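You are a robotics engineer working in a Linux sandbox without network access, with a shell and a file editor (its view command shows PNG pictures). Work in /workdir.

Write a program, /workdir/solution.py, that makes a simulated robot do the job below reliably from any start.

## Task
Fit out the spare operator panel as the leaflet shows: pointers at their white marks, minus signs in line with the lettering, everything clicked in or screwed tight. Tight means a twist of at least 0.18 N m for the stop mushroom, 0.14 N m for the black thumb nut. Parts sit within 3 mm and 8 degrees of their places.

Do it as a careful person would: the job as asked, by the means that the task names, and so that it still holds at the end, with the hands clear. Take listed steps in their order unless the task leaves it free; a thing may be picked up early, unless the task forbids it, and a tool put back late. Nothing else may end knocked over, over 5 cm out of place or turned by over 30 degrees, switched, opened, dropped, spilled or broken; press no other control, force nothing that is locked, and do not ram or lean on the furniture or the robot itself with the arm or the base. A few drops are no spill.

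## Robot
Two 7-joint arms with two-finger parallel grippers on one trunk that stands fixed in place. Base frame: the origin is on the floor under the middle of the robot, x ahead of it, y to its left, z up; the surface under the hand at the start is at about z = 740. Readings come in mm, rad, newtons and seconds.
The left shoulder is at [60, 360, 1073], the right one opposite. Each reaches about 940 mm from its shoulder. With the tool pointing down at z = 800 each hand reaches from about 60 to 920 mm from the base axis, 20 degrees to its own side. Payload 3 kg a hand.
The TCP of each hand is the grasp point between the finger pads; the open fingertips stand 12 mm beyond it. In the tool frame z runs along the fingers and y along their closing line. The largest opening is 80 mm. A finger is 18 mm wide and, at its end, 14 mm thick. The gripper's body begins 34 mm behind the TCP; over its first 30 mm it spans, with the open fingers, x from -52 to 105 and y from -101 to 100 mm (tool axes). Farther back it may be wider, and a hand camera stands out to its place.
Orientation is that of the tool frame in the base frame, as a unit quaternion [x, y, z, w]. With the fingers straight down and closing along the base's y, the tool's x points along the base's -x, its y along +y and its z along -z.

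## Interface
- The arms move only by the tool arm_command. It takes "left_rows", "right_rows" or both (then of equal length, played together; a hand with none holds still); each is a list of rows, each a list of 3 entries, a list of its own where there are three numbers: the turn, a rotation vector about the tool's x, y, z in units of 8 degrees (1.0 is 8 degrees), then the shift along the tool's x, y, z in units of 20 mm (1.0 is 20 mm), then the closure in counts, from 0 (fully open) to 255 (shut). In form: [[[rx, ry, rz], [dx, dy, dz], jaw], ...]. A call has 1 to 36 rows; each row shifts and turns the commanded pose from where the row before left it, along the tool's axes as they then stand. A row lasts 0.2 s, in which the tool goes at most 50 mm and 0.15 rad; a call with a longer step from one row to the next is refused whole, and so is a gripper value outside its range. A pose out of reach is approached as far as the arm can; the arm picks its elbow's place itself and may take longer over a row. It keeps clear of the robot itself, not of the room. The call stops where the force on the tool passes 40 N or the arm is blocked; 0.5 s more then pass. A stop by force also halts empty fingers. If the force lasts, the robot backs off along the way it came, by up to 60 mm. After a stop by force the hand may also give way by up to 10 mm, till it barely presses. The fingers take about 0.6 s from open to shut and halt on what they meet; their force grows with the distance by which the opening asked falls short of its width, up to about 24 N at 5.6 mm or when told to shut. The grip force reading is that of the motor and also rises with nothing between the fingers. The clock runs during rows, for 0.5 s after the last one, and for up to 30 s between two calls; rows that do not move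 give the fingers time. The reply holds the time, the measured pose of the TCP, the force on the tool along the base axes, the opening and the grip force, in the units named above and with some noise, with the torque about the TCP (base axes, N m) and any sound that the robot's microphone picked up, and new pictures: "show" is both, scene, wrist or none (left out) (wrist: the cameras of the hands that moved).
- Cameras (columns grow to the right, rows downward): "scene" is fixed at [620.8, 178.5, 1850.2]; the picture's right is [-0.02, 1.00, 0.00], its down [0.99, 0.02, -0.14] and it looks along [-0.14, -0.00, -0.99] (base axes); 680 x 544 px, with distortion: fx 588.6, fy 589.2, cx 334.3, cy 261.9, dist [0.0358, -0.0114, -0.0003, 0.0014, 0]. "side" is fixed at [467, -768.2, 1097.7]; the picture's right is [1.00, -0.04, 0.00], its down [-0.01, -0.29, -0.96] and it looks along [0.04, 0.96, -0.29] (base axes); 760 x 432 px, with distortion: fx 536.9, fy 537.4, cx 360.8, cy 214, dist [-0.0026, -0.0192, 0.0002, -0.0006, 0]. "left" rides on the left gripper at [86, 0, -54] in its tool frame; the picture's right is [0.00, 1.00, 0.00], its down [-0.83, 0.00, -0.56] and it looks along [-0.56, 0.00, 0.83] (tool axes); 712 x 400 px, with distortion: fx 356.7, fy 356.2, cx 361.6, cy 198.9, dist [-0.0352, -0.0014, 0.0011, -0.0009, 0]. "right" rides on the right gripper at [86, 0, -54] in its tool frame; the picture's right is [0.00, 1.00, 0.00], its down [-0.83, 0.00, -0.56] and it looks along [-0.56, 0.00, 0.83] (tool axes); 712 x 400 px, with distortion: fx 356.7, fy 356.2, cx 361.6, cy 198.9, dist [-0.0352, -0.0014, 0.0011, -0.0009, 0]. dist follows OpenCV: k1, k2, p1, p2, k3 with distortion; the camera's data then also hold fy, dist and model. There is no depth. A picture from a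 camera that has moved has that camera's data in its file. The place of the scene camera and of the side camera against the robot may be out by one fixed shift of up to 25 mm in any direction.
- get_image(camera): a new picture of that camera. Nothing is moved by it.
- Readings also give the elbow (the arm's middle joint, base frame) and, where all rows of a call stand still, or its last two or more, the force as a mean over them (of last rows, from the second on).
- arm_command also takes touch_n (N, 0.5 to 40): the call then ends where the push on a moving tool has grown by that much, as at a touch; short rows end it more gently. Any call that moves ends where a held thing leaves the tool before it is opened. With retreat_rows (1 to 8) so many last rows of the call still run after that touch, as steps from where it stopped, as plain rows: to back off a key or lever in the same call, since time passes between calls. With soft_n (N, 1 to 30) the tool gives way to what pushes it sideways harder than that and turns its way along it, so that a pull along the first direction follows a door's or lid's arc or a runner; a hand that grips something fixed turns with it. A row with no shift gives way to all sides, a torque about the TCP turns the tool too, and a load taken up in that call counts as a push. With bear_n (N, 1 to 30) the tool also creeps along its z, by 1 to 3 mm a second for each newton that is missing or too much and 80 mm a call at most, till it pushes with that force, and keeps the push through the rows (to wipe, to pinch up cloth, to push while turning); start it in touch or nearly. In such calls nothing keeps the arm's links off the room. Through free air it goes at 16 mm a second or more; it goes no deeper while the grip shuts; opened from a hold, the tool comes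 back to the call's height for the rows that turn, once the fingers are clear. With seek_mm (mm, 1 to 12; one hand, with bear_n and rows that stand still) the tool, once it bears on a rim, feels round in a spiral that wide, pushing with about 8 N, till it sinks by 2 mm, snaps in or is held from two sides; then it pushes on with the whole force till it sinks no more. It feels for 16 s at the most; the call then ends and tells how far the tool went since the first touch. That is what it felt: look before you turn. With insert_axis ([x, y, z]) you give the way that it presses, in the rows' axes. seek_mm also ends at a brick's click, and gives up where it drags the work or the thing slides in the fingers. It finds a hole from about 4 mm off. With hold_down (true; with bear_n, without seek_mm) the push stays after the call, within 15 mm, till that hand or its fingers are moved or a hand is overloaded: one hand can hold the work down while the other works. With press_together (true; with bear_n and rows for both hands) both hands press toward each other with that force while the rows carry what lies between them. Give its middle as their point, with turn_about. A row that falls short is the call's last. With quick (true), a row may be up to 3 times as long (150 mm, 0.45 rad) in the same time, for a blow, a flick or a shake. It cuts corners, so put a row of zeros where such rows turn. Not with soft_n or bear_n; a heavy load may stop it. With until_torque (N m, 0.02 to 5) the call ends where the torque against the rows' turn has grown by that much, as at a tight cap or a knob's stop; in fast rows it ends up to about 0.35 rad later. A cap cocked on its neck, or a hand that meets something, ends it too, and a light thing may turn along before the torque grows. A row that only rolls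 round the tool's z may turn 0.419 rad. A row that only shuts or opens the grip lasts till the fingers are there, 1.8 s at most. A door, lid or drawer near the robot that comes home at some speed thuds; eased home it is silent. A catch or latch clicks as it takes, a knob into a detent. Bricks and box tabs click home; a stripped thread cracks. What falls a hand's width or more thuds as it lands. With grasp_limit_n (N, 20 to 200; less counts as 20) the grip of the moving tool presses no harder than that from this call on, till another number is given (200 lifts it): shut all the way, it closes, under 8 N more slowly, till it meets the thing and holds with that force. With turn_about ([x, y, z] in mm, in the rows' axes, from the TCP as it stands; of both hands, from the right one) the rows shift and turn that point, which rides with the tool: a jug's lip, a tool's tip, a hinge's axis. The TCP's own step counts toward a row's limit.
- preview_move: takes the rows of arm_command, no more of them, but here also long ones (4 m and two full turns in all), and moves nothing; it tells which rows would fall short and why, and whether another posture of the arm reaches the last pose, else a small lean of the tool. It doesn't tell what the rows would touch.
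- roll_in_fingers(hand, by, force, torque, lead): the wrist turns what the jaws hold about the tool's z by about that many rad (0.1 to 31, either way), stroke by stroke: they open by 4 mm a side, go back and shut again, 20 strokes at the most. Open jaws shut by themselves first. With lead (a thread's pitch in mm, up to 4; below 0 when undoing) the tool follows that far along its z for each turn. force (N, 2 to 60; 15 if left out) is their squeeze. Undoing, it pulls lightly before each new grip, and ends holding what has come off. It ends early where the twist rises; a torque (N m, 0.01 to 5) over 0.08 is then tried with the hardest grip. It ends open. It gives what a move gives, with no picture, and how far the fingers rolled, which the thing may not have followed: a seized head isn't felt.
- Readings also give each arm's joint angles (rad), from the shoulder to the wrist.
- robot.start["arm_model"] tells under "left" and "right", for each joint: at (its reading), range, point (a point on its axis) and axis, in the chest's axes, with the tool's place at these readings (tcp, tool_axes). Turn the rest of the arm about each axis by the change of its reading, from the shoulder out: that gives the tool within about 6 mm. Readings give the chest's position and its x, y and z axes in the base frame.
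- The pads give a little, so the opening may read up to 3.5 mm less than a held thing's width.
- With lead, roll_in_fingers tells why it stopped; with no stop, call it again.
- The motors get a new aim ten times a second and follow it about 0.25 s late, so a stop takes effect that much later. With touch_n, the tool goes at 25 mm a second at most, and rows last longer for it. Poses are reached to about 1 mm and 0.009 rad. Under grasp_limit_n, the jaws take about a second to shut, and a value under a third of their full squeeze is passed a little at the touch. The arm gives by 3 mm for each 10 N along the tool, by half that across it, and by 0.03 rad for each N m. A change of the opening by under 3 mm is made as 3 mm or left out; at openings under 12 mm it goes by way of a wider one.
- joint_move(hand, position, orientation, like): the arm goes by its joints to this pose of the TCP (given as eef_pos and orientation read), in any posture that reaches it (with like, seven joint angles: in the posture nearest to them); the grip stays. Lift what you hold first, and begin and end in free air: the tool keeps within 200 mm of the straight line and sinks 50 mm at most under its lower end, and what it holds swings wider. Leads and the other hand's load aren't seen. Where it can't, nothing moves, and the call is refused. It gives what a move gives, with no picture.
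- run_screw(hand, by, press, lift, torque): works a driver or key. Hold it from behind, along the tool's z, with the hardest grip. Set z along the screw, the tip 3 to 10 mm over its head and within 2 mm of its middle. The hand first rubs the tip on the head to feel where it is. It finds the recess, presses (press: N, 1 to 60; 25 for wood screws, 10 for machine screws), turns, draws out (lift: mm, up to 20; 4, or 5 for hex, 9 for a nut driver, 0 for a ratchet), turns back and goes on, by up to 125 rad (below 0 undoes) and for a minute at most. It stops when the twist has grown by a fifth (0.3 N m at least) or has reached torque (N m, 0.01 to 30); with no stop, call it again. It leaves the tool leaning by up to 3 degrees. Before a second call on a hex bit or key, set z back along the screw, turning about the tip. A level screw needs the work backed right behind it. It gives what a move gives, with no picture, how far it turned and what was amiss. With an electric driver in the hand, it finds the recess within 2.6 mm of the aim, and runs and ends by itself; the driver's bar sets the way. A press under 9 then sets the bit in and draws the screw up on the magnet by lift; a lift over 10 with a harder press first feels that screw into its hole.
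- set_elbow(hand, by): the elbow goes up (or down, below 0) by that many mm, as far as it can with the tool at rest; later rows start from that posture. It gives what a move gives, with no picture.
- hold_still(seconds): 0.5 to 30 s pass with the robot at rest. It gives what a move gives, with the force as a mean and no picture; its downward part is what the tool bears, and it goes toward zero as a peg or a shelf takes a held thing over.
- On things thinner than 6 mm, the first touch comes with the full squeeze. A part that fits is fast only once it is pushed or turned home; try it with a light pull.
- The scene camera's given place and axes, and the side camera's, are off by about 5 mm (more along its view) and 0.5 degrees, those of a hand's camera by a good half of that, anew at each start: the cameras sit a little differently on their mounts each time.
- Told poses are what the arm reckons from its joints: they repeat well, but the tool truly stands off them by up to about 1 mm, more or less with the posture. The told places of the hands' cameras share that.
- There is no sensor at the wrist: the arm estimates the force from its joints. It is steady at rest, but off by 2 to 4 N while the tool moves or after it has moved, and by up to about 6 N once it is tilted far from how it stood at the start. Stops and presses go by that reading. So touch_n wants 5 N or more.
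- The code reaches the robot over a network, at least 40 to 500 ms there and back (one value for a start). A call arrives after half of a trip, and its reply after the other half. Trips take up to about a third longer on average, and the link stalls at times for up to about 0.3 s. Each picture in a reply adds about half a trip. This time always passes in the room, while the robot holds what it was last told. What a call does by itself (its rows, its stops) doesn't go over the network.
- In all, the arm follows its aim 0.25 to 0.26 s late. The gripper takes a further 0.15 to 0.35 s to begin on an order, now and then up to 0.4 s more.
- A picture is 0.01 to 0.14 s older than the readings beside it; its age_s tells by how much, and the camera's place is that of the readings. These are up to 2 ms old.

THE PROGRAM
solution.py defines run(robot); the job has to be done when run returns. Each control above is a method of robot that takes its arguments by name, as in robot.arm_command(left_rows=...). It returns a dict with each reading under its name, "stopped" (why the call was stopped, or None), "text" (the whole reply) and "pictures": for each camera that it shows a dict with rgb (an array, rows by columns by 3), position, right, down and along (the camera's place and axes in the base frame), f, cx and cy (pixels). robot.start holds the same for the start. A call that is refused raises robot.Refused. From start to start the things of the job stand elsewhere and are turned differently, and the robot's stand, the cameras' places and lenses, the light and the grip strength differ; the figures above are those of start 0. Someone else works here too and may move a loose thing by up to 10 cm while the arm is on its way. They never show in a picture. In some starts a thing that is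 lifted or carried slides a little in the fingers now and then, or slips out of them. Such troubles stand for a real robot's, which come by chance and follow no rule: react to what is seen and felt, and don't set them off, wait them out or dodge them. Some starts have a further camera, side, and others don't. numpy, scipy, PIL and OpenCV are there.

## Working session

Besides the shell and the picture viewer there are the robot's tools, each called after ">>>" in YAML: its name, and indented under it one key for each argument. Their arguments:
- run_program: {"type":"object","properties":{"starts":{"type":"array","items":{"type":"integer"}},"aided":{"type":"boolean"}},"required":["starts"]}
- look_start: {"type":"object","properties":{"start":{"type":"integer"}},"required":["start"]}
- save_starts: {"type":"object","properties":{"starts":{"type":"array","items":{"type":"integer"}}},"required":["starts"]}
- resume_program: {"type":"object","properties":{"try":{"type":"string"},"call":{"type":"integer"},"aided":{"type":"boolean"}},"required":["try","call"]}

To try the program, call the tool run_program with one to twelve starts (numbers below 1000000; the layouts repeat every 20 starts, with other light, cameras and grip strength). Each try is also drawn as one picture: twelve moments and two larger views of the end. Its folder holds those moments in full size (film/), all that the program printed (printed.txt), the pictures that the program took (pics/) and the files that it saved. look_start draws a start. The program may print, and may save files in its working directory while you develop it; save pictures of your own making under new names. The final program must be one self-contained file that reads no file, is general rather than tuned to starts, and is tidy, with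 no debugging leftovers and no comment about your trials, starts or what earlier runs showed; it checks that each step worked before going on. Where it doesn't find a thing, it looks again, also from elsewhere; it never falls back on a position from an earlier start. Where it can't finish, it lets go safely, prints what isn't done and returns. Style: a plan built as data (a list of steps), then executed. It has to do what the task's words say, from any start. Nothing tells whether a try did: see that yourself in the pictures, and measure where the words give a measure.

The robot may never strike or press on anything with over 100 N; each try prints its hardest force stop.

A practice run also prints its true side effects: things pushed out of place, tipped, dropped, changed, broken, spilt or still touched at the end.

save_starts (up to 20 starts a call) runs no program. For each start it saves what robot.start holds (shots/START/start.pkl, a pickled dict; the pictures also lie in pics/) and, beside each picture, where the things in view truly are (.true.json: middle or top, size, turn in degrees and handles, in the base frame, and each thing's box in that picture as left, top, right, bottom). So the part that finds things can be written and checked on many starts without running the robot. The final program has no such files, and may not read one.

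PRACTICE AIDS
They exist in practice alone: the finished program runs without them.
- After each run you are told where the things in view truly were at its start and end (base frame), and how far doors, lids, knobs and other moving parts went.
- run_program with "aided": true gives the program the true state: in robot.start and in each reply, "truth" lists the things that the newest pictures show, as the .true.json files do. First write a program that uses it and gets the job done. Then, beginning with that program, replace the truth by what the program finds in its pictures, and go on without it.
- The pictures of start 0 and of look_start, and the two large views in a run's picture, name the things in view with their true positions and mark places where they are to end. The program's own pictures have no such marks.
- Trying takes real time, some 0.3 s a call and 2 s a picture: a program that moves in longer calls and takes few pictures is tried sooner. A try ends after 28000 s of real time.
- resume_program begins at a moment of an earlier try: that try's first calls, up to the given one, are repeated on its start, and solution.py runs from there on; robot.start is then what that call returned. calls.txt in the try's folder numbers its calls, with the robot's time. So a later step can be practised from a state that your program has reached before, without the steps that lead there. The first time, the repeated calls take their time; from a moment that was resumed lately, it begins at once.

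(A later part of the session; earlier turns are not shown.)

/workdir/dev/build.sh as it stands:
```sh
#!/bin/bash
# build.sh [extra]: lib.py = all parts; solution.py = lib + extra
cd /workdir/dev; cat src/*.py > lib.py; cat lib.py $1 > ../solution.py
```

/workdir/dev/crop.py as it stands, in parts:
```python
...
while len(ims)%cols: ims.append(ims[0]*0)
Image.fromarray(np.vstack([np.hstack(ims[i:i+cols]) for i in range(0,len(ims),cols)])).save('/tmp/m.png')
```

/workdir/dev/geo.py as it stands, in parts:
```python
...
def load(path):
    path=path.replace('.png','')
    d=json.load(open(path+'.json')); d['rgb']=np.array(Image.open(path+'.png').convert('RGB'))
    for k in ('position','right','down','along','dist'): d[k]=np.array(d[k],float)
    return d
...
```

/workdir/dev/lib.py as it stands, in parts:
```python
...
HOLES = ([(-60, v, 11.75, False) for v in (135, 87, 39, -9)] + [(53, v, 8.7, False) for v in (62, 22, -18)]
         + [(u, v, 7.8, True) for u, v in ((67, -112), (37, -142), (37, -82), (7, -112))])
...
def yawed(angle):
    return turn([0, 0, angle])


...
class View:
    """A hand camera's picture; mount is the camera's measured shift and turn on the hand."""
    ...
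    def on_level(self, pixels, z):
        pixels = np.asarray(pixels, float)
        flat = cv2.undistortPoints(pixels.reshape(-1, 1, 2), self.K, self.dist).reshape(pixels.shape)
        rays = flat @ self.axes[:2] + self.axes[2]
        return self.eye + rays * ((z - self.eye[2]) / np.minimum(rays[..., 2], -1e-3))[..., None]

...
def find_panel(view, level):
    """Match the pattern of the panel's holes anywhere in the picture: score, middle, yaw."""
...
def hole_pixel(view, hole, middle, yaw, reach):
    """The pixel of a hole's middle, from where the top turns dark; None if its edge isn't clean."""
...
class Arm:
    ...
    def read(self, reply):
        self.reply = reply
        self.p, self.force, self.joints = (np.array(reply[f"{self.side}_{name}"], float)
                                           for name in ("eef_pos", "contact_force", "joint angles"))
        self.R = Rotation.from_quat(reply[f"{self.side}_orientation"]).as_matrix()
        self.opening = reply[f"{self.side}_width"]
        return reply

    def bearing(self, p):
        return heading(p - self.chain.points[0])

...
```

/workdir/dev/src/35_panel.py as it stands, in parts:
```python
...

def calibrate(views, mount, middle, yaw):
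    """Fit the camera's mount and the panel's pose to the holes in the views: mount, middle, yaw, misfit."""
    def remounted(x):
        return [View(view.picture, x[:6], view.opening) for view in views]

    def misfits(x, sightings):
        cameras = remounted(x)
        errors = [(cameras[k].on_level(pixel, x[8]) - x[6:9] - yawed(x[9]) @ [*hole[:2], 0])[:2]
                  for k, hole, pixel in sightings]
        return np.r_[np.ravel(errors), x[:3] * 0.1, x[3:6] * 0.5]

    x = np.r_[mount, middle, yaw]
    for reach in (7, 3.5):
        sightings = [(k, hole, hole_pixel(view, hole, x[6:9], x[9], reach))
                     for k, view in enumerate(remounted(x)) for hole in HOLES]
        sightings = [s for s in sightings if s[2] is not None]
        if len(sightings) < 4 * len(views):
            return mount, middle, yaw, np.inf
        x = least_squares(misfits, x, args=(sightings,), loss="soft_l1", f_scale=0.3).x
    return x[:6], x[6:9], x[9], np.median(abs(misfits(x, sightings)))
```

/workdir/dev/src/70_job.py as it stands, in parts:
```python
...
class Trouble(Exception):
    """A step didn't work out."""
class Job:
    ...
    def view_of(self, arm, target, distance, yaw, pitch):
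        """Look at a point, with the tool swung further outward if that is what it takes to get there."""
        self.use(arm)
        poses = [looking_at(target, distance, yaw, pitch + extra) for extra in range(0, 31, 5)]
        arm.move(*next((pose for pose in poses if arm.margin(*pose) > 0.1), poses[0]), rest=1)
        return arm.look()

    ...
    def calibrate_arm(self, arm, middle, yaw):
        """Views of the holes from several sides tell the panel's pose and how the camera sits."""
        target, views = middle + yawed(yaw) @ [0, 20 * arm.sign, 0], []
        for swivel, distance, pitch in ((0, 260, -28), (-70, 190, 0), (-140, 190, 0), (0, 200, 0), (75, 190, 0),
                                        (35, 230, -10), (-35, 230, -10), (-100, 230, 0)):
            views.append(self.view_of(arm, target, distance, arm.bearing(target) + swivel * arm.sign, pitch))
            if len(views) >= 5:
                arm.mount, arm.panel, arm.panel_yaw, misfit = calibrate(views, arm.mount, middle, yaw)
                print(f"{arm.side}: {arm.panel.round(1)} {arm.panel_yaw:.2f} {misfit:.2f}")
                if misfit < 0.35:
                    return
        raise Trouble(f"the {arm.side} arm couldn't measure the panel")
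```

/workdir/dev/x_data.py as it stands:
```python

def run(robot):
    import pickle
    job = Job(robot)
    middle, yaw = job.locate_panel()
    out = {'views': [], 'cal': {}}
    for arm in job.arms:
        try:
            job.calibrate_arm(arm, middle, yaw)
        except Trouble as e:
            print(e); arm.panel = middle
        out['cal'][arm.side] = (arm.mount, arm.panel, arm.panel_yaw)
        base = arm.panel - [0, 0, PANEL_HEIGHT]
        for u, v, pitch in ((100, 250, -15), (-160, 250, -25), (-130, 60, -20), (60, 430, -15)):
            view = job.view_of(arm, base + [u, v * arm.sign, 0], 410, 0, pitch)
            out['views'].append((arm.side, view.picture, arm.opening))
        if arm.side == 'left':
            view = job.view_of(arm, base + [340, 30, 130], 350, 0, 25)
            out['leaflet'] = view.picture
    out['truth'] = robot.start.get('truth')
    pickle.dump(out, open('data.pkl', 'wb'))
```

>>> run_program:
  starts: [21,22,23,24,25,26,27,28,29]

```text
start 21: the program ran to its end; ended at 69 s after 43 calls; force stops 0; side effects: none; picture: runs/015_start21/film.png
truly, at the start (base frame, mm): stop collar middle [677.0, 308.0, 745.0], turned -150.0 degrees; scale ring middle [778.0, -224.0, 744.0], turned 7.0 degrees; hand feed wheel middle [793.0, 4.0, 748.0], turned -61.0 degrees; green lamp lens middle [792.0, 271.0, 751.0], turned -116.0 degrees; orange lamp lens middle [462.0, 397.0, 751.0], turned 118.0 degrees; red lamp lens middle [477.0, 6.0, 751.0], turned 156.0 degrees; green push button middle [441.0, 278.0, 753.0], turned 97.0 degrees; red push button middle [785.0, 341.0, 753.0], turned 108.0 degrees; white push button middle [780.0, 159.0, 753.0], turned 164.0 degrees; blue push button middle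 [615.0, 231.0, 753.0], turned -61.0 degrees; pointer knob middle [609.0, 431.0, 749.0], turned -123.0 degrees; pointer knob middle [499.0, 128.0, 749.0], turned 144.0 degrees; pointer knob middle [593.0, -209.0, 749.0], turned 151.0 degrees; white plus keycap middle [650.0, -343.0, 750.0], turned -20.0 degrees; yellow minus keycap middle [682.0, -431.0, 750.0], turned -162.0 degrees; yellow minus keycap middle [765.0, -302.0, 750.0], turned -62.0 degrees
truly, at the end (base frame, mm): stop collar middle [677.0, 308.0, 745.0], turned -150.0 degrees; scale ring middle [778.0, -224.0, 744.0], turned 7.0 degrees; hand feed wheel middle [793.0, 4.0, 748.0], turned -61.0 degrees; green lamp lens middle [792.0, 271.0, 751.0], turned -116.0 degrees; orange lamp lens middle [462.0, 397.0, 751.0], turned 118.0 degrees; red lamp lens middle [477.0, 6.0, 751.0], turned 156.0 degrees; green push button middle [441.0, 278.0, 753.0], turned 97.0 degrees; red push button middle [785.0, 341.0, 753.0], turned 108.0 degrees; white push button middle [780.0, 159.0, 753.0], turned 164.0 degrees; blue push button middle [615.0, 231.0, 753.0], turned -61.0 degrees; pointer knob middle [609.0, 431.0, 749.0], turned -123.0 degrees; pointer knob middle [499.0, 128.0, 749.0], turned 144.0 degrees; pointer knob middle [593.0, -209.0, 749.0], turned 151.0 degrees; white plus keycap middle [650.0, -343.0, 750.0], turned -20.0 degrees; yellow minus keycap middle [682.0, -431.0, 750.0], turned -162.0 degrees; yellow minus keycap middle [765.0, -302.0, 750.0], turned -62.0 degrees
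left: [631.3  -2.1 787.5] -0.25 0.13
right: [629.5   1.  785.1] -0.22 0.06

start 22: the program ran to its end; ended at 84 s after 49 calls; force stops 0; side effects: none; picture: runs/015_start22/film.png
truly, at the start (base frame, mm): stop collar middle [566.0, 413.0, 745.0], turned 174.0 degrees; scale ring middle [623.0, -178.0, 744.0], turned -178.0 degrees; hand feed wheel middle [585.0, -291.0, 748.0], turned 43.0 degrees; green lamp lens middle [494.0, 205.0, 751.0], turned -97.0 degrees; orange lamp lens middle [782.0, -14.0, 751.0], turned 4.0 degrees; red lamp lens middle [740.0, 280.0, 751.0], turned 127.0 degrees; green push button middle [546.0, 499.0, 753.0], turned -111.0 degrees; red push button middle [461.0, 8.0, 753.0], turned 70.0 degrees; white push button middle [664.0, 359.0, 753.0], turned -104.0 degrees; blue push button middle [773.0, 163.0, 753.0], turned -36.0 degrees; pointer knob middle [853.0, 381.0, 749.0], turned 92.0 degrees; pointer knob middle [501.0, 422.0, 749.0], turned -37.0 degrees; pointer knob middle [488.0, -106.0, 749.0], turned -173.0 degrees; white plus keycap middle [650.0, -432.0, 750.0], turned -50.0 degrees; yellow minus keycap middle [763.0, -163.0, 750.0], turned 116.0 degrees; yellow minus keycap middle [696.0, -337.0, 750.0], turned -156.0 degrees
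truly, at the end (base frame, mm): stop collar middle [566.0, 413.0, 745.0], turned 174.0 degrees; scale ring middle [623.0, -178.0, 744.0], turned -178.0 degrees; hand feed wheel middle [585.0, -291.0, 748.0], turned 43.0 degrees; green lamp lens middle [494.0, 205.0, 751.0], turned -97.0 degrees; orange lamp lens middle [782.0, -14.0, 751.0], turned 4.0 degrees; red lamp lens middle [740.0, 280.0, 751.0], turned 127.0 degrees; green push button middle [546.0, 499.0, 753.0], turned -111.0 degrees; red push button middle [461.0, 8.0, 753.0], turned 70.0 degrees; white push button middle [664.0, 359.0, 753.0], turned -104.0 degrees; blue push button middle [773.0, 163.0, 753.0], turned -36.0 degrees; pointer knob middle [853.0, 381.0, 749.0], turned 92.0 degrees; pointer knob middle [501.0, 422.0, 749.0], turned -37.0 degrees; pointer knob middle [488.0, -106.0, 749.0], turned -173.0 degrees; white plus keycap middle [650.0, -432.0, 750.0], turned -50.0 degrees; yellow minus keycap middle [763.0, -163.0, 750.0], turned 116.0 degrees; yellow minus keycap middle [696.0, -337.0, 750.0], turned -156.0 degrees
left: [628.   49.  786.2] 0.42 0.12
right: [625.4  43.2 786. ] 0.00 inf
right: [625.4  43.2 786. ] 0.00 inf
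right: [625.4  43.2 786. ] 0.00 inf
right: [625.4  43.2 786. ] 0.00 inf
the right arm couldn't measure the panel

start 23: the program ran to its end; ended at 76 s after 43 calls; force stops 0; side effects: none; picture: runs/015_start23/film.png
truly, at the start (base frame, mm): stop collar middle [381.0, 309.0, 745.0], turned -91.0 degrees; scale ring middle [449.0, -5.0, 744.0], turned 129.0 degrees; hand feed wheel middle [759.0, -206.0, 748.0], turned -9.0 degrees; green lamp lens middle [587.0, 473.0, 751.0], turned -163.0 degrees; orange lamp lens middle [654.0, 346.0, 751.0], turned 21.0 degrees; red lamp lens middle [469.0, 362.0, 751.0], turned 18.0 degrees; green push button middle [403.0, 142.0, 753.0], turned 85.0 degrees; red push button middle [696.0, 462.0, 753.0], turned 167.0 degrees; white push button middle [479.0, 160.0, 753.0], turned 60.0 degrees; blue push button middle [587.0, 345.0, 753.0], turned 37.0 degrees; pointer knob middle [750.0, 183.0, 749.0], turned -165.0 degrees; pointer knob middle [677.0, 286.0, 749.0], turned 81.0 degrees; pointer knob middle [756.0, -87.0, 749.0], turned -175.0 degrees; white plus keycap middle [618.0, -215.0, 750.0], turned -90.0 degrees; yellow minus keycap middle [473.0, -140.0, 750.0], turned -115.0 degrees; yellow minus keycap middle [669.0, -230.0, 750.0], turned -175.0 degrees
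truly, at the end (base frame, mm): stop collar middle [381.0, 309.0, 745.0], turned -91.0 degrees; scale ring middle [449.0, -5.0, 744.0], turned 129.0 degrees; hand feed wheel middle [759.0, -206.0, 748.0], turned -9.0 degrees; green lamp lens middle [587.0, 473.0, 751.0], turned -163.0 degrees; orange lamp lens middle [654.0, 346.0, 751.0], turned 21.0 degrees; red lamp lens middle [469.0, 362.0, 751.0], turned 18.0 degrees; green push button middle [403.0, 142.0, 753.0], turned 85.0 degrees; red push button middle [696.0, 462.0, 753.0], turned 167.0 degrees; white push button middle [479.0, 160.0, 753.0], turned 60.0 degrees; blue push button middle [587.0, 345.0, 753.0], turned 37.0 degrees; pointer knob middle [750.0, 183.0, 749.0], turned -165.0 degrees; pointer knob middle [677.0, 286.0, 749.0], turned 81.0 degrees; pointer knob middle [756.0, -87.0, 749.0], turned -175.0 degrees; white plus keycap middle [618.0, -215.0, 750.0], turned -90.0 degrees; yellow minus keycap middle [473.0, -140.0, 750.0], turned -115.0 degrees; yellow minus keycap middle [669.0, -230.0, 750.0], turned -175.0 degrees
left: [629.1  49.5 786.3] -0.12 0.08
right: [631.2  50.9 784.9] -0.18 0.08

start 24: the program ran to its end; ended at 70 s after 43 calls; force stops 0; side effects: none; picture: runs/015_start24/film.png
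truly, at the start (base frame, mm): stop collar middle [717.0, -85.0, 745.0], turned 11.0 degrees; scale ring middle [707.0, -229.0, 744.0], turned 163.0 degrees; hand feed wheel middle [573.0, -390.0, 748.0], turned 166.0 degrees; green lamp lens middle [705.0, 377.0, 751.0], turned 73.0 degrees; orange lamp lens middle [489.0, 212.0, 751.0], turned 2.0 degrees; red lamp lens middle [538.0, 216.0, 751.0], turned 1.0 degrees; green push button middle [431.0, -24.0, 753.0], turned 45.0 degrees; red push button middle [446.0, 56.0, 753.0], turned 171.0 degrees; white push button middle [622.0, 182.0, 753.0], turned 9.0 degrees; blue push button middle [373.0, 307.0, 753.0], turned -57.0 degrees; pointer knob middle [552.0, 432.0, 749.0], turned -59.0 degrees; pointer knob middle [396.0, 233.0, 749.0], turned 145.0 degrees; pointer knob middle [541.0, -317.0, 749.0], turned -10.0 degrees; white plus keycap middle [310.0, -246.0, 750.0], turned 9.0 degrees; yellow minus keycap middle [637.0, -286.0, 750.0], turned 169.0 degrees; yellow minus keycap middle [438.0, -80.0, 750.0], turned 179.0 degrees
truly, at the end (base frame, mm): stop collar middle [717.0, -85.0, 745.0], turned 11.0 degrees; scale ring middle [707.0, -229.0, 744.0], turned 163.0 degrees; hand feed wheel middle [573.0, -390.0, 748.0], turned 166.0 degrees; green lamp lens middle [705.0, 377.0, 751.0], turned 73.0 degrees; orange lamp lens middle [489.0, 212.0, 751.0], turned 2.0 degrees; red lamp lens middle [538.0, 216.0, 751.0], turned 1.0 degrees; green push button middle [431.0, -24.0, 753.0], turned 45.0 degrees; red push button middle [446.0, 56.0, 753.0], turned 171.0 degrees; white push button middle [622.0, 182.0, 753.0], turned 9.0 degrees; blue push button middle [373.0, 307.0, 753.0], turned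 -57.0 degrees; pointer knob middle [552.0, 432.0, 749.0], turned -59.0 degrees; pointer knob middle [396.0, 233.0, 749.0], turned 145.0 degrees; pointer knob middle [541.0, -317.0, 749.0], turned -10.0 degrees; white plus keycap middle [310.0, -246.0, 750.0], turned 9.0 degrees; yellow minus keycap middle [637.0, -286.0, 750.0], turned 169.0 degrees; yellow minus keycap middle [438.0, -80.0, 750.0], turned 179.0 degrees
left: [578.5 -49.6 785. ] -0.04 0.08
right: [580.8 -49.9 783.7] 0.19 0.08

start 25: the program ran to its end; ended at 83 s after 43 calls; force stops 0; side effects: none; picture: runs/015_start25/film.png
truly, at the start (base frame, mm): stop collar middle [751.0, 47.0, 745.0], turned 21.0 degrees; scale ring middle [740.0, -330.0, 744.0], turned -163.0 degrees; hand feed wheel middle [493.0, -337.0, 748.0], turned 17.0 degrees; green lamp lens middle [374.0, 115.0, 751.0], turned -99.0 degrees; orange lamp lens middle [651.0, 122.0, 751.0], turned 35.0 degrees; red lamp lens middle [592.0, 269.0, 751.0], turned -97.0 degrees; green push button middle [480.0, 207.0, 753.0], turned 123.0 degrees; red push button middle [403.0, -69.0, 753.0], turned -152.0 degrees; white push button middle [756.0, 235.0, 753.0], turned 107.0 degrees; blue push button middle [588.0, 134.0, 753.0], turned 171.0 degrees; pointer knob middle [691.0, 326.0, 749.0], turned -136.0 degrees; pointer knob middle [438.0, 89.0, 749.0], turned 134.0 degrees; pointer knob middle [565.0, -413.0, 749.0], turned -70.0 degrees; white plus keycap middle [655.0, -325.0, 750.0], turned -110.0 degrees; yellow minus keycap middle [751.0, -110.0, 750.0], turned 25.0 degrees; yellow minus keycap middle [631.0, -399.0, 750.0], turned 114.0 degrees
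truly, at the end (base frame, mm): stop collar middle [751.0, 47.0, 745.0], turned 21.0 degrees; scale ring middle [740.0, -330.0, 744.0], turned -163.0 degrees; hand feed wheel middle [493.0, -337.0, 748.0], turned 17.0 degrees; green lamp lens middle [374.0, 115.0, 751.0], turned -99.0 degrees; orange lamp lens middle [651.0, 122.0, 751.0], turned 35.0 degrees; red lamp lens middle [592.0, 269.0, 751.0], turned -97.0 degrees; green push button middle [480.0, 207.0, 753.0], turned 123.0 degrees; red push button middle [403.0, -69.0, 753.0], turned -152.0 degrees; white push button middle [756.0, 235.0, 753.0], turned 107.0 degrees; blue push button middle [588.0, 134.0, 753.0], turned 171.0 degrees; pointer knob middle [691.0, 326.0, 749.0], turned -136.0 degrees; pointer knob middle [438.0, 89.0, 749.0], turned 134.0 degrees; pointer knob middle [565.0, -413.0, 749.0], turned -70.0 degrees; white plus keycap middle [655.0, -325.0, 750.0], turned -110.0 degrees; yellow minus keycap middle [751.0, -110.0, 750.0], turned 25.0 degrees; yellow minus keycap middle [631.0, -399.0, 750.0], turned 114.0 degrees
left: [579.4 -99.2 785.9] 0.09 0.04
right: [ 581.2 -101.3  785.2] 0.11 0.07

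start 26: the program ran to its end; ended at 75 s after 43 calls; force stops 0; side effects: none; picture: runs/015_start26/film.png
truly, at the start (base frame, mm): stop collar middle [804.0, 263.0, 745.0], turned 170.0 degrees; scale ring middle [816.0, -424.0, 744.0], turned 29.0 degrees; hand feed wheel middle [495.0, -322.0, 748.0], turned 65.0 degrees; green lamp lens middle [770.0, -12.0, 751.0], turned 45.0 degrees; orange lamp lens middle [757.0, 146.0, 751.0], turned 165.0 degrees; red lamp lens middle [772.0, 84.0, 751.0], turned 14.0 degrees; green push button middle [396.0, 39.0, 753.0], turned 118.0 degrees; red push button middle [750.0, 328.0, 753.0], turned 6.0 degrees; white push button middle [548.0, 384.0, 753.0], turned -117.0 degrees; blue push button middle [721.0, 246.0, 753.0], turned 30.0 degrees; pointer knob middle [533.0, 215.0, 749.0], turned -102.0 degrees; pointer knob middle [688.0, 313.0, 749.0], turned 27.0 degrees; pointer knob middle [464.0, -207.0, 749.0], turned -118.0 degrees; white plus keycap middle [570.0, -329.0, 750.0], turned 46.0 degrees; yellow minus keycap middle [712.0, -320.0, 750.0], turned 63.0 degrees; yellow minus keycap middle [516.0, -494.0, 750.0], turned 66.0 degrees
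truly, at the end (base frame, mm): stop collar middle [804.0, 263.0, 745.0], turned 170.0 degrees; scale ring middle [816.0, -424.0, 744.0], turned 29.0 degrees; hand feed wheel middle [495.0, -322.0, 748.0], turned 65.0 degrees; green lamp lens middle [770.0, -12.0, 751.0], turned 45.0 degrees; orange lamp lens middle [757.0, 146.0, 751.0], turned 165.0 degrees; red lamp lens middle [772.0, 84.0, 751.0], turned 14.0 degrees; green push button middle [396.0, 39.0, 753.0], turned 118.0 degrees; red push button middle [750.0, 328.0, 753.0], turned 6.0 degrees; white push button middle [548.0, 384.0, 753.0], turned -117.0 degrees; blue push button middle [721.0, 246.0, 753.0], turned 30.0 degrees; pointer knob middle [533.0, 215.0, 749.0], turned -102.0 degrees; pointer knob middle [688.0, 313.0, 749.0], turned 27.0 degrees; pointer knob middle [464.0, -207.0, 749.0], turned -118.0 degrees; white plus keycap middle [570.0, -329.0, 750.0], turned 46.0 degrees; yellow minus keycap middle [712.0, -320.0, 750.0], turned 63.0 degrees; yellow minus keycap middle [516.0, -494.0, 750.0], turned 66.0 degrees
left: [630.4 -50.  785.8] 0.51 0.07
right: [629.6 -50.4 785.5] 0.33 0.08

start 27: the program ran to its end; ended at 74 s after 43 calls; force stops 0; side effects: none; picture: runs/015_start27/film.png
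truly, at the start (base frame, mm): stop collar middle [728.0, 90.0, 745.0], turned -30.0 degrees; scale ring middle [352.0, -52.0, 744.0], turned 148.0 degrees; hand feed wheel middle [563.0, -206.0, 748.0], turned -139.0 degrees; green lamp lens middle [670.0, 378.0, 751.0], turned 8.0 degrees; orange lamp lens middle [518.0, 378.0, 751.0], turned -65.0 degrees; red lamp lens middle [682.0, 216.0, 751.0], turned 82.0 degrees; green push button middle [395.0, 134.0, 753.0], turned -107.0 degrees; red push button middle [453.0, 50.0, 753.0], turned -117.0 degrees; white push button middle [717.0, 398.0, 753.0], turned 36.0 degrees; blue push button middle [571.0, 430.0, 753.0], turned 159.0 degrees; pointer knob middle [639.0, 278.0, 749.0], turned 62.0 degrees; pointer knob middle [412.0, 372.0, 749.0], turned 107.0 degrees; pointer knob middle [780.0, -232.0, 749.0], turned -122.0 degrees; white plus keycap middle [438.0, -220.0, 750.0], turned 169.0 degrees; yellow minus keycap middle [427.0, -8.0, 750.0], turned 69.0 degrees; yellow minus keycap middle [765.0, -286.0, 750.0], turned 122.0 degrees
truly, at the end (base frame, mm): stop collar middle [728.0, 90.0, 745.0], turned -30.0 degrees; scale ring middle [352.0, -52.0, 744.0], turned 148.0 degrees; hand feed wheel middle [563.0, -206.0, 748.0], turned -139.0 degrees; green lamp lens middle [670.0, 378.0, 751.0], turned 8.0 degrees; orange lamp lens middle [518.0, 378.0, 751.0], turned -65.0 degrees; red lamp lens middle [682.0, 216.0, 751.0], turned 82.0 degrees; green push button middle [395.0, 134.0, 753.0], turned -107.0 degrees; red push button middle [453.0, 50.0, 753.0], turned -117.0 degrees; white push button middle [717.0, 398.0, 753.0], turned 36.0 degrees; blue push button middle [571.0, 430.0, 753.0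], turned 159.0 degrees; pointer knob middle [639.0, 278.0, 749.0], turned 62.0 degrees; pointer knob middle [412.0, 372.0, 749.0], turned 107.0 degrees; pointer knob middle [780.0, -232.0, 749.0], turned -122.0 degrees; white plus keycap middle [438.0, -220.0, 750.0], turned 169.0 degrees; yellow minus keycap middle [427.0, -8.0, 750.0], turned 69.0 degrees; yellow minus keycap middle [765.0, -286.0, 750.0], turned 122.0 degrees
left: [580.1  51.1 785.8] 0.20 0.08
right: [580.8  48.4 784.3] 0.09 0.07

start 28: the program ran to its end; ended at 84 s after 49 calls; force stops 0; side effects: none; picture: runs/015_start28/film.png
truly, at the start (base frame, mm): stop collar middle [736.0, -7.0, 745.0], turned 152.0 degrees; scale ring middle [609.0, -303.0, 744.0], turned -16.0 degrees; hand feed wheel middle [651.0, -379.0, 748.0], turned -174.0 degrees; green lamp lens middle [586.0, 305.0, 751.0], turned -19.0 degrees; orange lamp lens middle [365.0, 42.0, 751.0], turned 26.0 degrees; red lamp lens middle [535.0, 239.0, 751.0], turned 172.0 degrees; green push button middle [342.0, 117.0, 753.0], turned -61.0 degrees; red push button middle [687.0, 240.0, 753.0], turned -110.0 degrees; white push button middle [721.0, 394.0, 753.0], turned 67.0 degrees; blue push button middle [770.0, 313.0, 753.0], turned -103.0 degrees; pointer knob middle [442.0, 181.0, 749.0], turned 31.0 degrees; pointer knob middle [412.0, 52.0, 749.0], turned 37.0 degrees; pointer knob middle [452.0, -329.0, 749.0], turned -48.0 degrees; white plus keycap middle [719.0, -230.0, 750.0], turned -161.0 degrees; yellow minus keycap middle [552.0, -211.0, 750.0], turned -67.0 degrees; yellow minus keycap middle [429.0, -280.0, 750.0], turned 140.0 degrees
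truly, at the end (base frame, mm): stop collar middle [736.0, -7.0, 745.0], turned 152.0 degrees; scale ring middle [609.0, -303.0, 744.0], turned -16.0 degrees; hand feed wheel middle [651.0, -379.0, 748.0], turned -174.0 degrees; green lamp lens middle [586.0, 305.0, 751.0], turned -19.0 degrees; orange lamp lens middle [365.0, 42.0, 751.0], turned 26.0 degrees; red lamp lens middle [535.0, 239.0, 751.0], turned 172.0 degrees; green push button middle [342.0, 117.0, 753.0], turned -61.0 degrees; red push button middle [687.0, 240.0, 753.0], turned -110.0 degrees; white push button middle [721.0, 394.0, 753.0], turned 67.0 degrees; blue push button middle [770.0, 313.0, 753.0], turned -103.0 degrees; pointer knob middle [442.0, 181.0, 749.0], turned 31.0 degrees; pointer knob middle [412.0, 52.0, 749.0], turned 37.0 degrees; pointer knob middle [452.0, -329.0, 749.0], turned -48.0 degrees; white plus keycap middle [719.0, -230.0, 750.0], turned -161.0 degrees; yellow minus keycap middle [552.0, -211.0, 750.0], turned -67.0 degrees; yellow minus keycap middle [429.0, -280.0, 750.0], turned 140.0 degrees
left: [581.    1.  785.9] -0.09 0.09
right: [583.4   4.5 786. ] 0.00 inf
right: [583.4   4.5 786. ] 0.00 inf
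right: [583.4   4.5 786. ] 0.00 inf
right: [583.4   4.5 786. ] 0.00 inf
the right arm couldn't measure the panel

start 29: the program ran to its end; ended at 76 s after 43 calls; force stops 0; side effects: none; picture: runs/015_start29/film.png
truly, at the start (base frame, mm): stop collar middle [600.0, 226.0, 745.0], turned 30.0 degrees; scale ring middle [543.0, -255.0, 744.0], turned 111.0 degrees; hand feed wheel middle [704.0, -102.0, 748.0], turned -171.0 degrees; green lamp lens middle [707.0, 148.0, 751.0], turned -150.0 degrees; orange lamp lens middle [740.0, 91.0, 751.0], turned -59.0 degrees; red lamp lens middle [413.0, 219.0, 751.0], turned 90.0 degrees; green push button middle [501.0, 221.0, 753.0], turned -135.0 degrees; red push button middle [444.0, 412.0, 753.0], turned 88.0 degrees; white push button middle [683.0, 229.0, 753.0], turned 72.0 degrees; blue push button middle [736.0, 327.0, 753.0], turned 44.0 degrees; pointer knob middle [710.0, 45.0, 749.0], turned 20.0 degrees; pointer knob middle [391.0, 98.0, 749.0], turned 156.0 degrees; pointer knob middle [479.0, -342.0, 749.0], turned 106.0 degrees; white plus keycap middle [751.0, -332.0, 750.0], turned -2.0 degrees; yellow minus keycap middle [624.0, -274.0, 750.0], turned 14.0 degrees; yellow minus keycap middle [443.0, -35.0, 750.0], turned -140.0 degrees
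truly, at the end (base frame, mm): stop collar middle [600.0, 226.0, 745.0], turned 30.0 degrees; scale ring middle [543.0, -255.0, 744.0], turned 111.0 degrees; hand feed wheel middle [704.0, -102.0, 748.0], turned -171.0 degrees; green lamp lens middle [707.0, 148.0, 751.0], turned -150.0 degrees; orange lamp lens middle [740.0, 91.0, 751.0], turned -59.0 degrees; red lamp lens middle [413.0, 219.0, 751.0], turned 90.0 degrees; green push button middle [501.0, 221.0, 753.0], turned -135.0 degrees; red push button middle [444.0, 412.0, 753.0], turned 88.0 degrees; white push button middle [683.0, 229.0, 753.0], turned 72.0 degrees; blue push button middle [736.0, 327.0, 753.0], turned 44.0 degrees; pointer knob middle [710.0, 45.0, 749.0], turned 20.0 degrees; pointer knob middle [391.0, 98.0, 749.0], turned 156.0 degrees; pointer knob middle [479.0, -342.0, 749.0], turned 106.0 degrees; white plus keycap middle [751.0, -332.0, 750.0], turned -2.0 degrees; yellow minus keycap middle [624.0, -274.0, 750.0], turned 14.0 degrees; yellow minus keycap middle [443.0, -35.0, 750.0], turned -140.0 degrees
left: [ 5.794e+02 -1.000e-01  7.858e+02] 0.29 0.10
right: [580.1   0.9 785. ] 0.42 0.08
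```

```bash
cd /workdir/dev; cat > dv.py <<'EOF'
from lib import *
import pickle,time,glob,json,sys
from PIL import Image
np.set_printoptions(suppress=True,linewidth=200,precision=2)
def loadpic(path):
    path=path.replace('.png','')
    d=json.load(open(path+'.json')); d['rgb']=np.array(Image.open(path+'.png').convert('RGB')); return d
def grid(ims,cols,path='/tmp/m.png'):
    h=max(m.shape[0] for m in ims); w=max(m.shape[1] for m in ims)
    ims=[np.pad(m,((0,h-m.shape[0]),(0,w-m.shape[1]),(0,0))) for m in ims]
    while len(ims)%cols: ims.append(ims[0]*0)
    Image.fromarray(np.vstack([np.hstack(ims[i:i+cols]) for i in range(0,len(ims),cols)])).save(path)
EOF
python - <<'EOF'
from dv import *
for s,g in ((22,[625.4,43.2,786]),(28,[583.4,4.5,786])):
    for f in sorted(glob.glob('../runs/015_start%d/pics/*right.png'%s))[1:6]:
        v=View(loadpic(f),np.zeros(6),80); t=time.time(); r=find_panel(v,786); 
        print(s,f[-13:],r,sum(hole_pixel(v,h,np.array(g),0,7) is not None for h in HOLES),sum(hole_pixel(v,h,r[1],r[2],5) is not None for h in HOLES),v.rgb.mean().round(),round(time.time()-t,2))
EOF
```

```text
22 034_right.png (0.8379145860671997, array([628.79,  53.45, 786.  ]), 0) 0 11 89.0 0.48
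22 037_right.png (0.6502034664154053, array([628.52,  49.35, 786.  ]), 0) 8 8 91.0 0.42
22 039_right.png (0.8158183097839355, array([633.1 ,  46.53, 786.  ]), 0) 2 8 86.0 0.43
22 042_right.png (0.7692927122116089, array([628.18,  53.68, 786.  ]), 0) 1 11 87.0 0.48
22 044_right.png (0.623599648475647, array([633.69,  53.64, 786.  ]), 0) 0 8 88.0 0.5
28 034_right.png (0.8353298902511597, array([580.85,  -7.25, 786.  ]), 0) 0 11 93.0 0.49
28 037_right.png (0.6221874952316284, array([581.92,  -2.44, 786.  ]), 0) 6 8 85.0 0.44
28 039_right.png (0.8063269853591919, array([580.33,  -0.91, 786.  ]), 0) 8 9 82.0 0.46
28 042_right.png (0.8633902072906494, array([581.48,  -4.31, 786.  ]), 0) 4 11 84.0 0.48
28 044_right.png (0.6700422763824463, array([577.55,  -4.51, 786.  ]), 0) 0 8 84.0 0.46
```

```bash
cd /workdir/dev; python - <<'EOF'
s=open('src/35_panel.py').read()
a=s.index('def calibrate(')
s=s[:a]+'''def calibrate(views, level):
    """Fit the camera's mount and the panel's pose to the holes in the views: mount, middle, yaw, misfit."""
    def remounted(x):
        return [View(view.picture, x[:6], view.opening) for view in views]

    def misfits(x, sightings):
        cameras = remounted(x)
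        errors = [(cameras[k].on_level(pixel, x[8]) - x[6:9] - yawed(x[9]) @ [*hole[:2], 0])[:2]
                  for k, hole, pixel in sightings]
        return np.r_[np.ravel(errors), x[:3] * 0.1, x[3:6] * 0.5]

    matches = [find_panel(view, level) for view in views]
    _, middle, yaw = max(matches, key=lambda match: match[0])
    x, guesses = np.r_[np.zeros(6), middle, yaw], [match[1:] for match in matches]
    for reach in (6, 3.5):
        sightings = [(k, hole, hole_pixel(view, hole, *guesses[k], reach))
                     for k, view in enumerate(remounted(x)) for hole in HOLES]
        sightings = [sighting for sighting in sightings if sighting[2] is not None]
        if len(sightings) < 4 * len(views):
            return x[:6], middle, yaw, np.inf
        x = least_squares(misfits, x, args=(sightings,), loss="soft_l1", f_scale=0.3).x
        guesses = [(x[6:9], x[9])] * len(views)
    return x[:6], x[6:9], x[9], np.median(abs(misfits(x, sightings)))

'''
open('src/35_panel.py','w').write(s)
s=open('src/70_job.py').read()
a=s.index('        target, views = middle')
b=s.index('        raise Trouble(f"the {arm.side} arm')
s=s[:a]+'''        views = []
        for v, swivel, distance, pitch in ((0, 0, 260, -28), (90, 0, 200, 0), (-80, 0, 200, 0), (-30, -70, 190, 0),
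                                           (30, -140, 190, 0), (30, 75, 190, 0),
                                           (0, 35, 230, -10), (0, -35, 230, -10), (0, -100, 230, 0)):
            target = middle + yawed(yaw) @ [-10, v * arm.sign, 0]
            views.append(self.view_of(arm, target, distance, arm.bearing(target) + swivel * arm.sign, pitch))
            if len(views) >= 6:
                arm.mount, arm.panel, arm.panel_yaw, misfit = calibrate(views, middle[2])
                print(f"{arm.side}: {arm.panel.round(1).tolist()} {arm.panel_yaw:.2f} {misfit:.2f}")
                if misfit < 0.35:
                    return
'''+s[b:]
open('src/70_job.py','w').write(s)
EOF
./build.sh x_data.py
```

```text
(no output)
```

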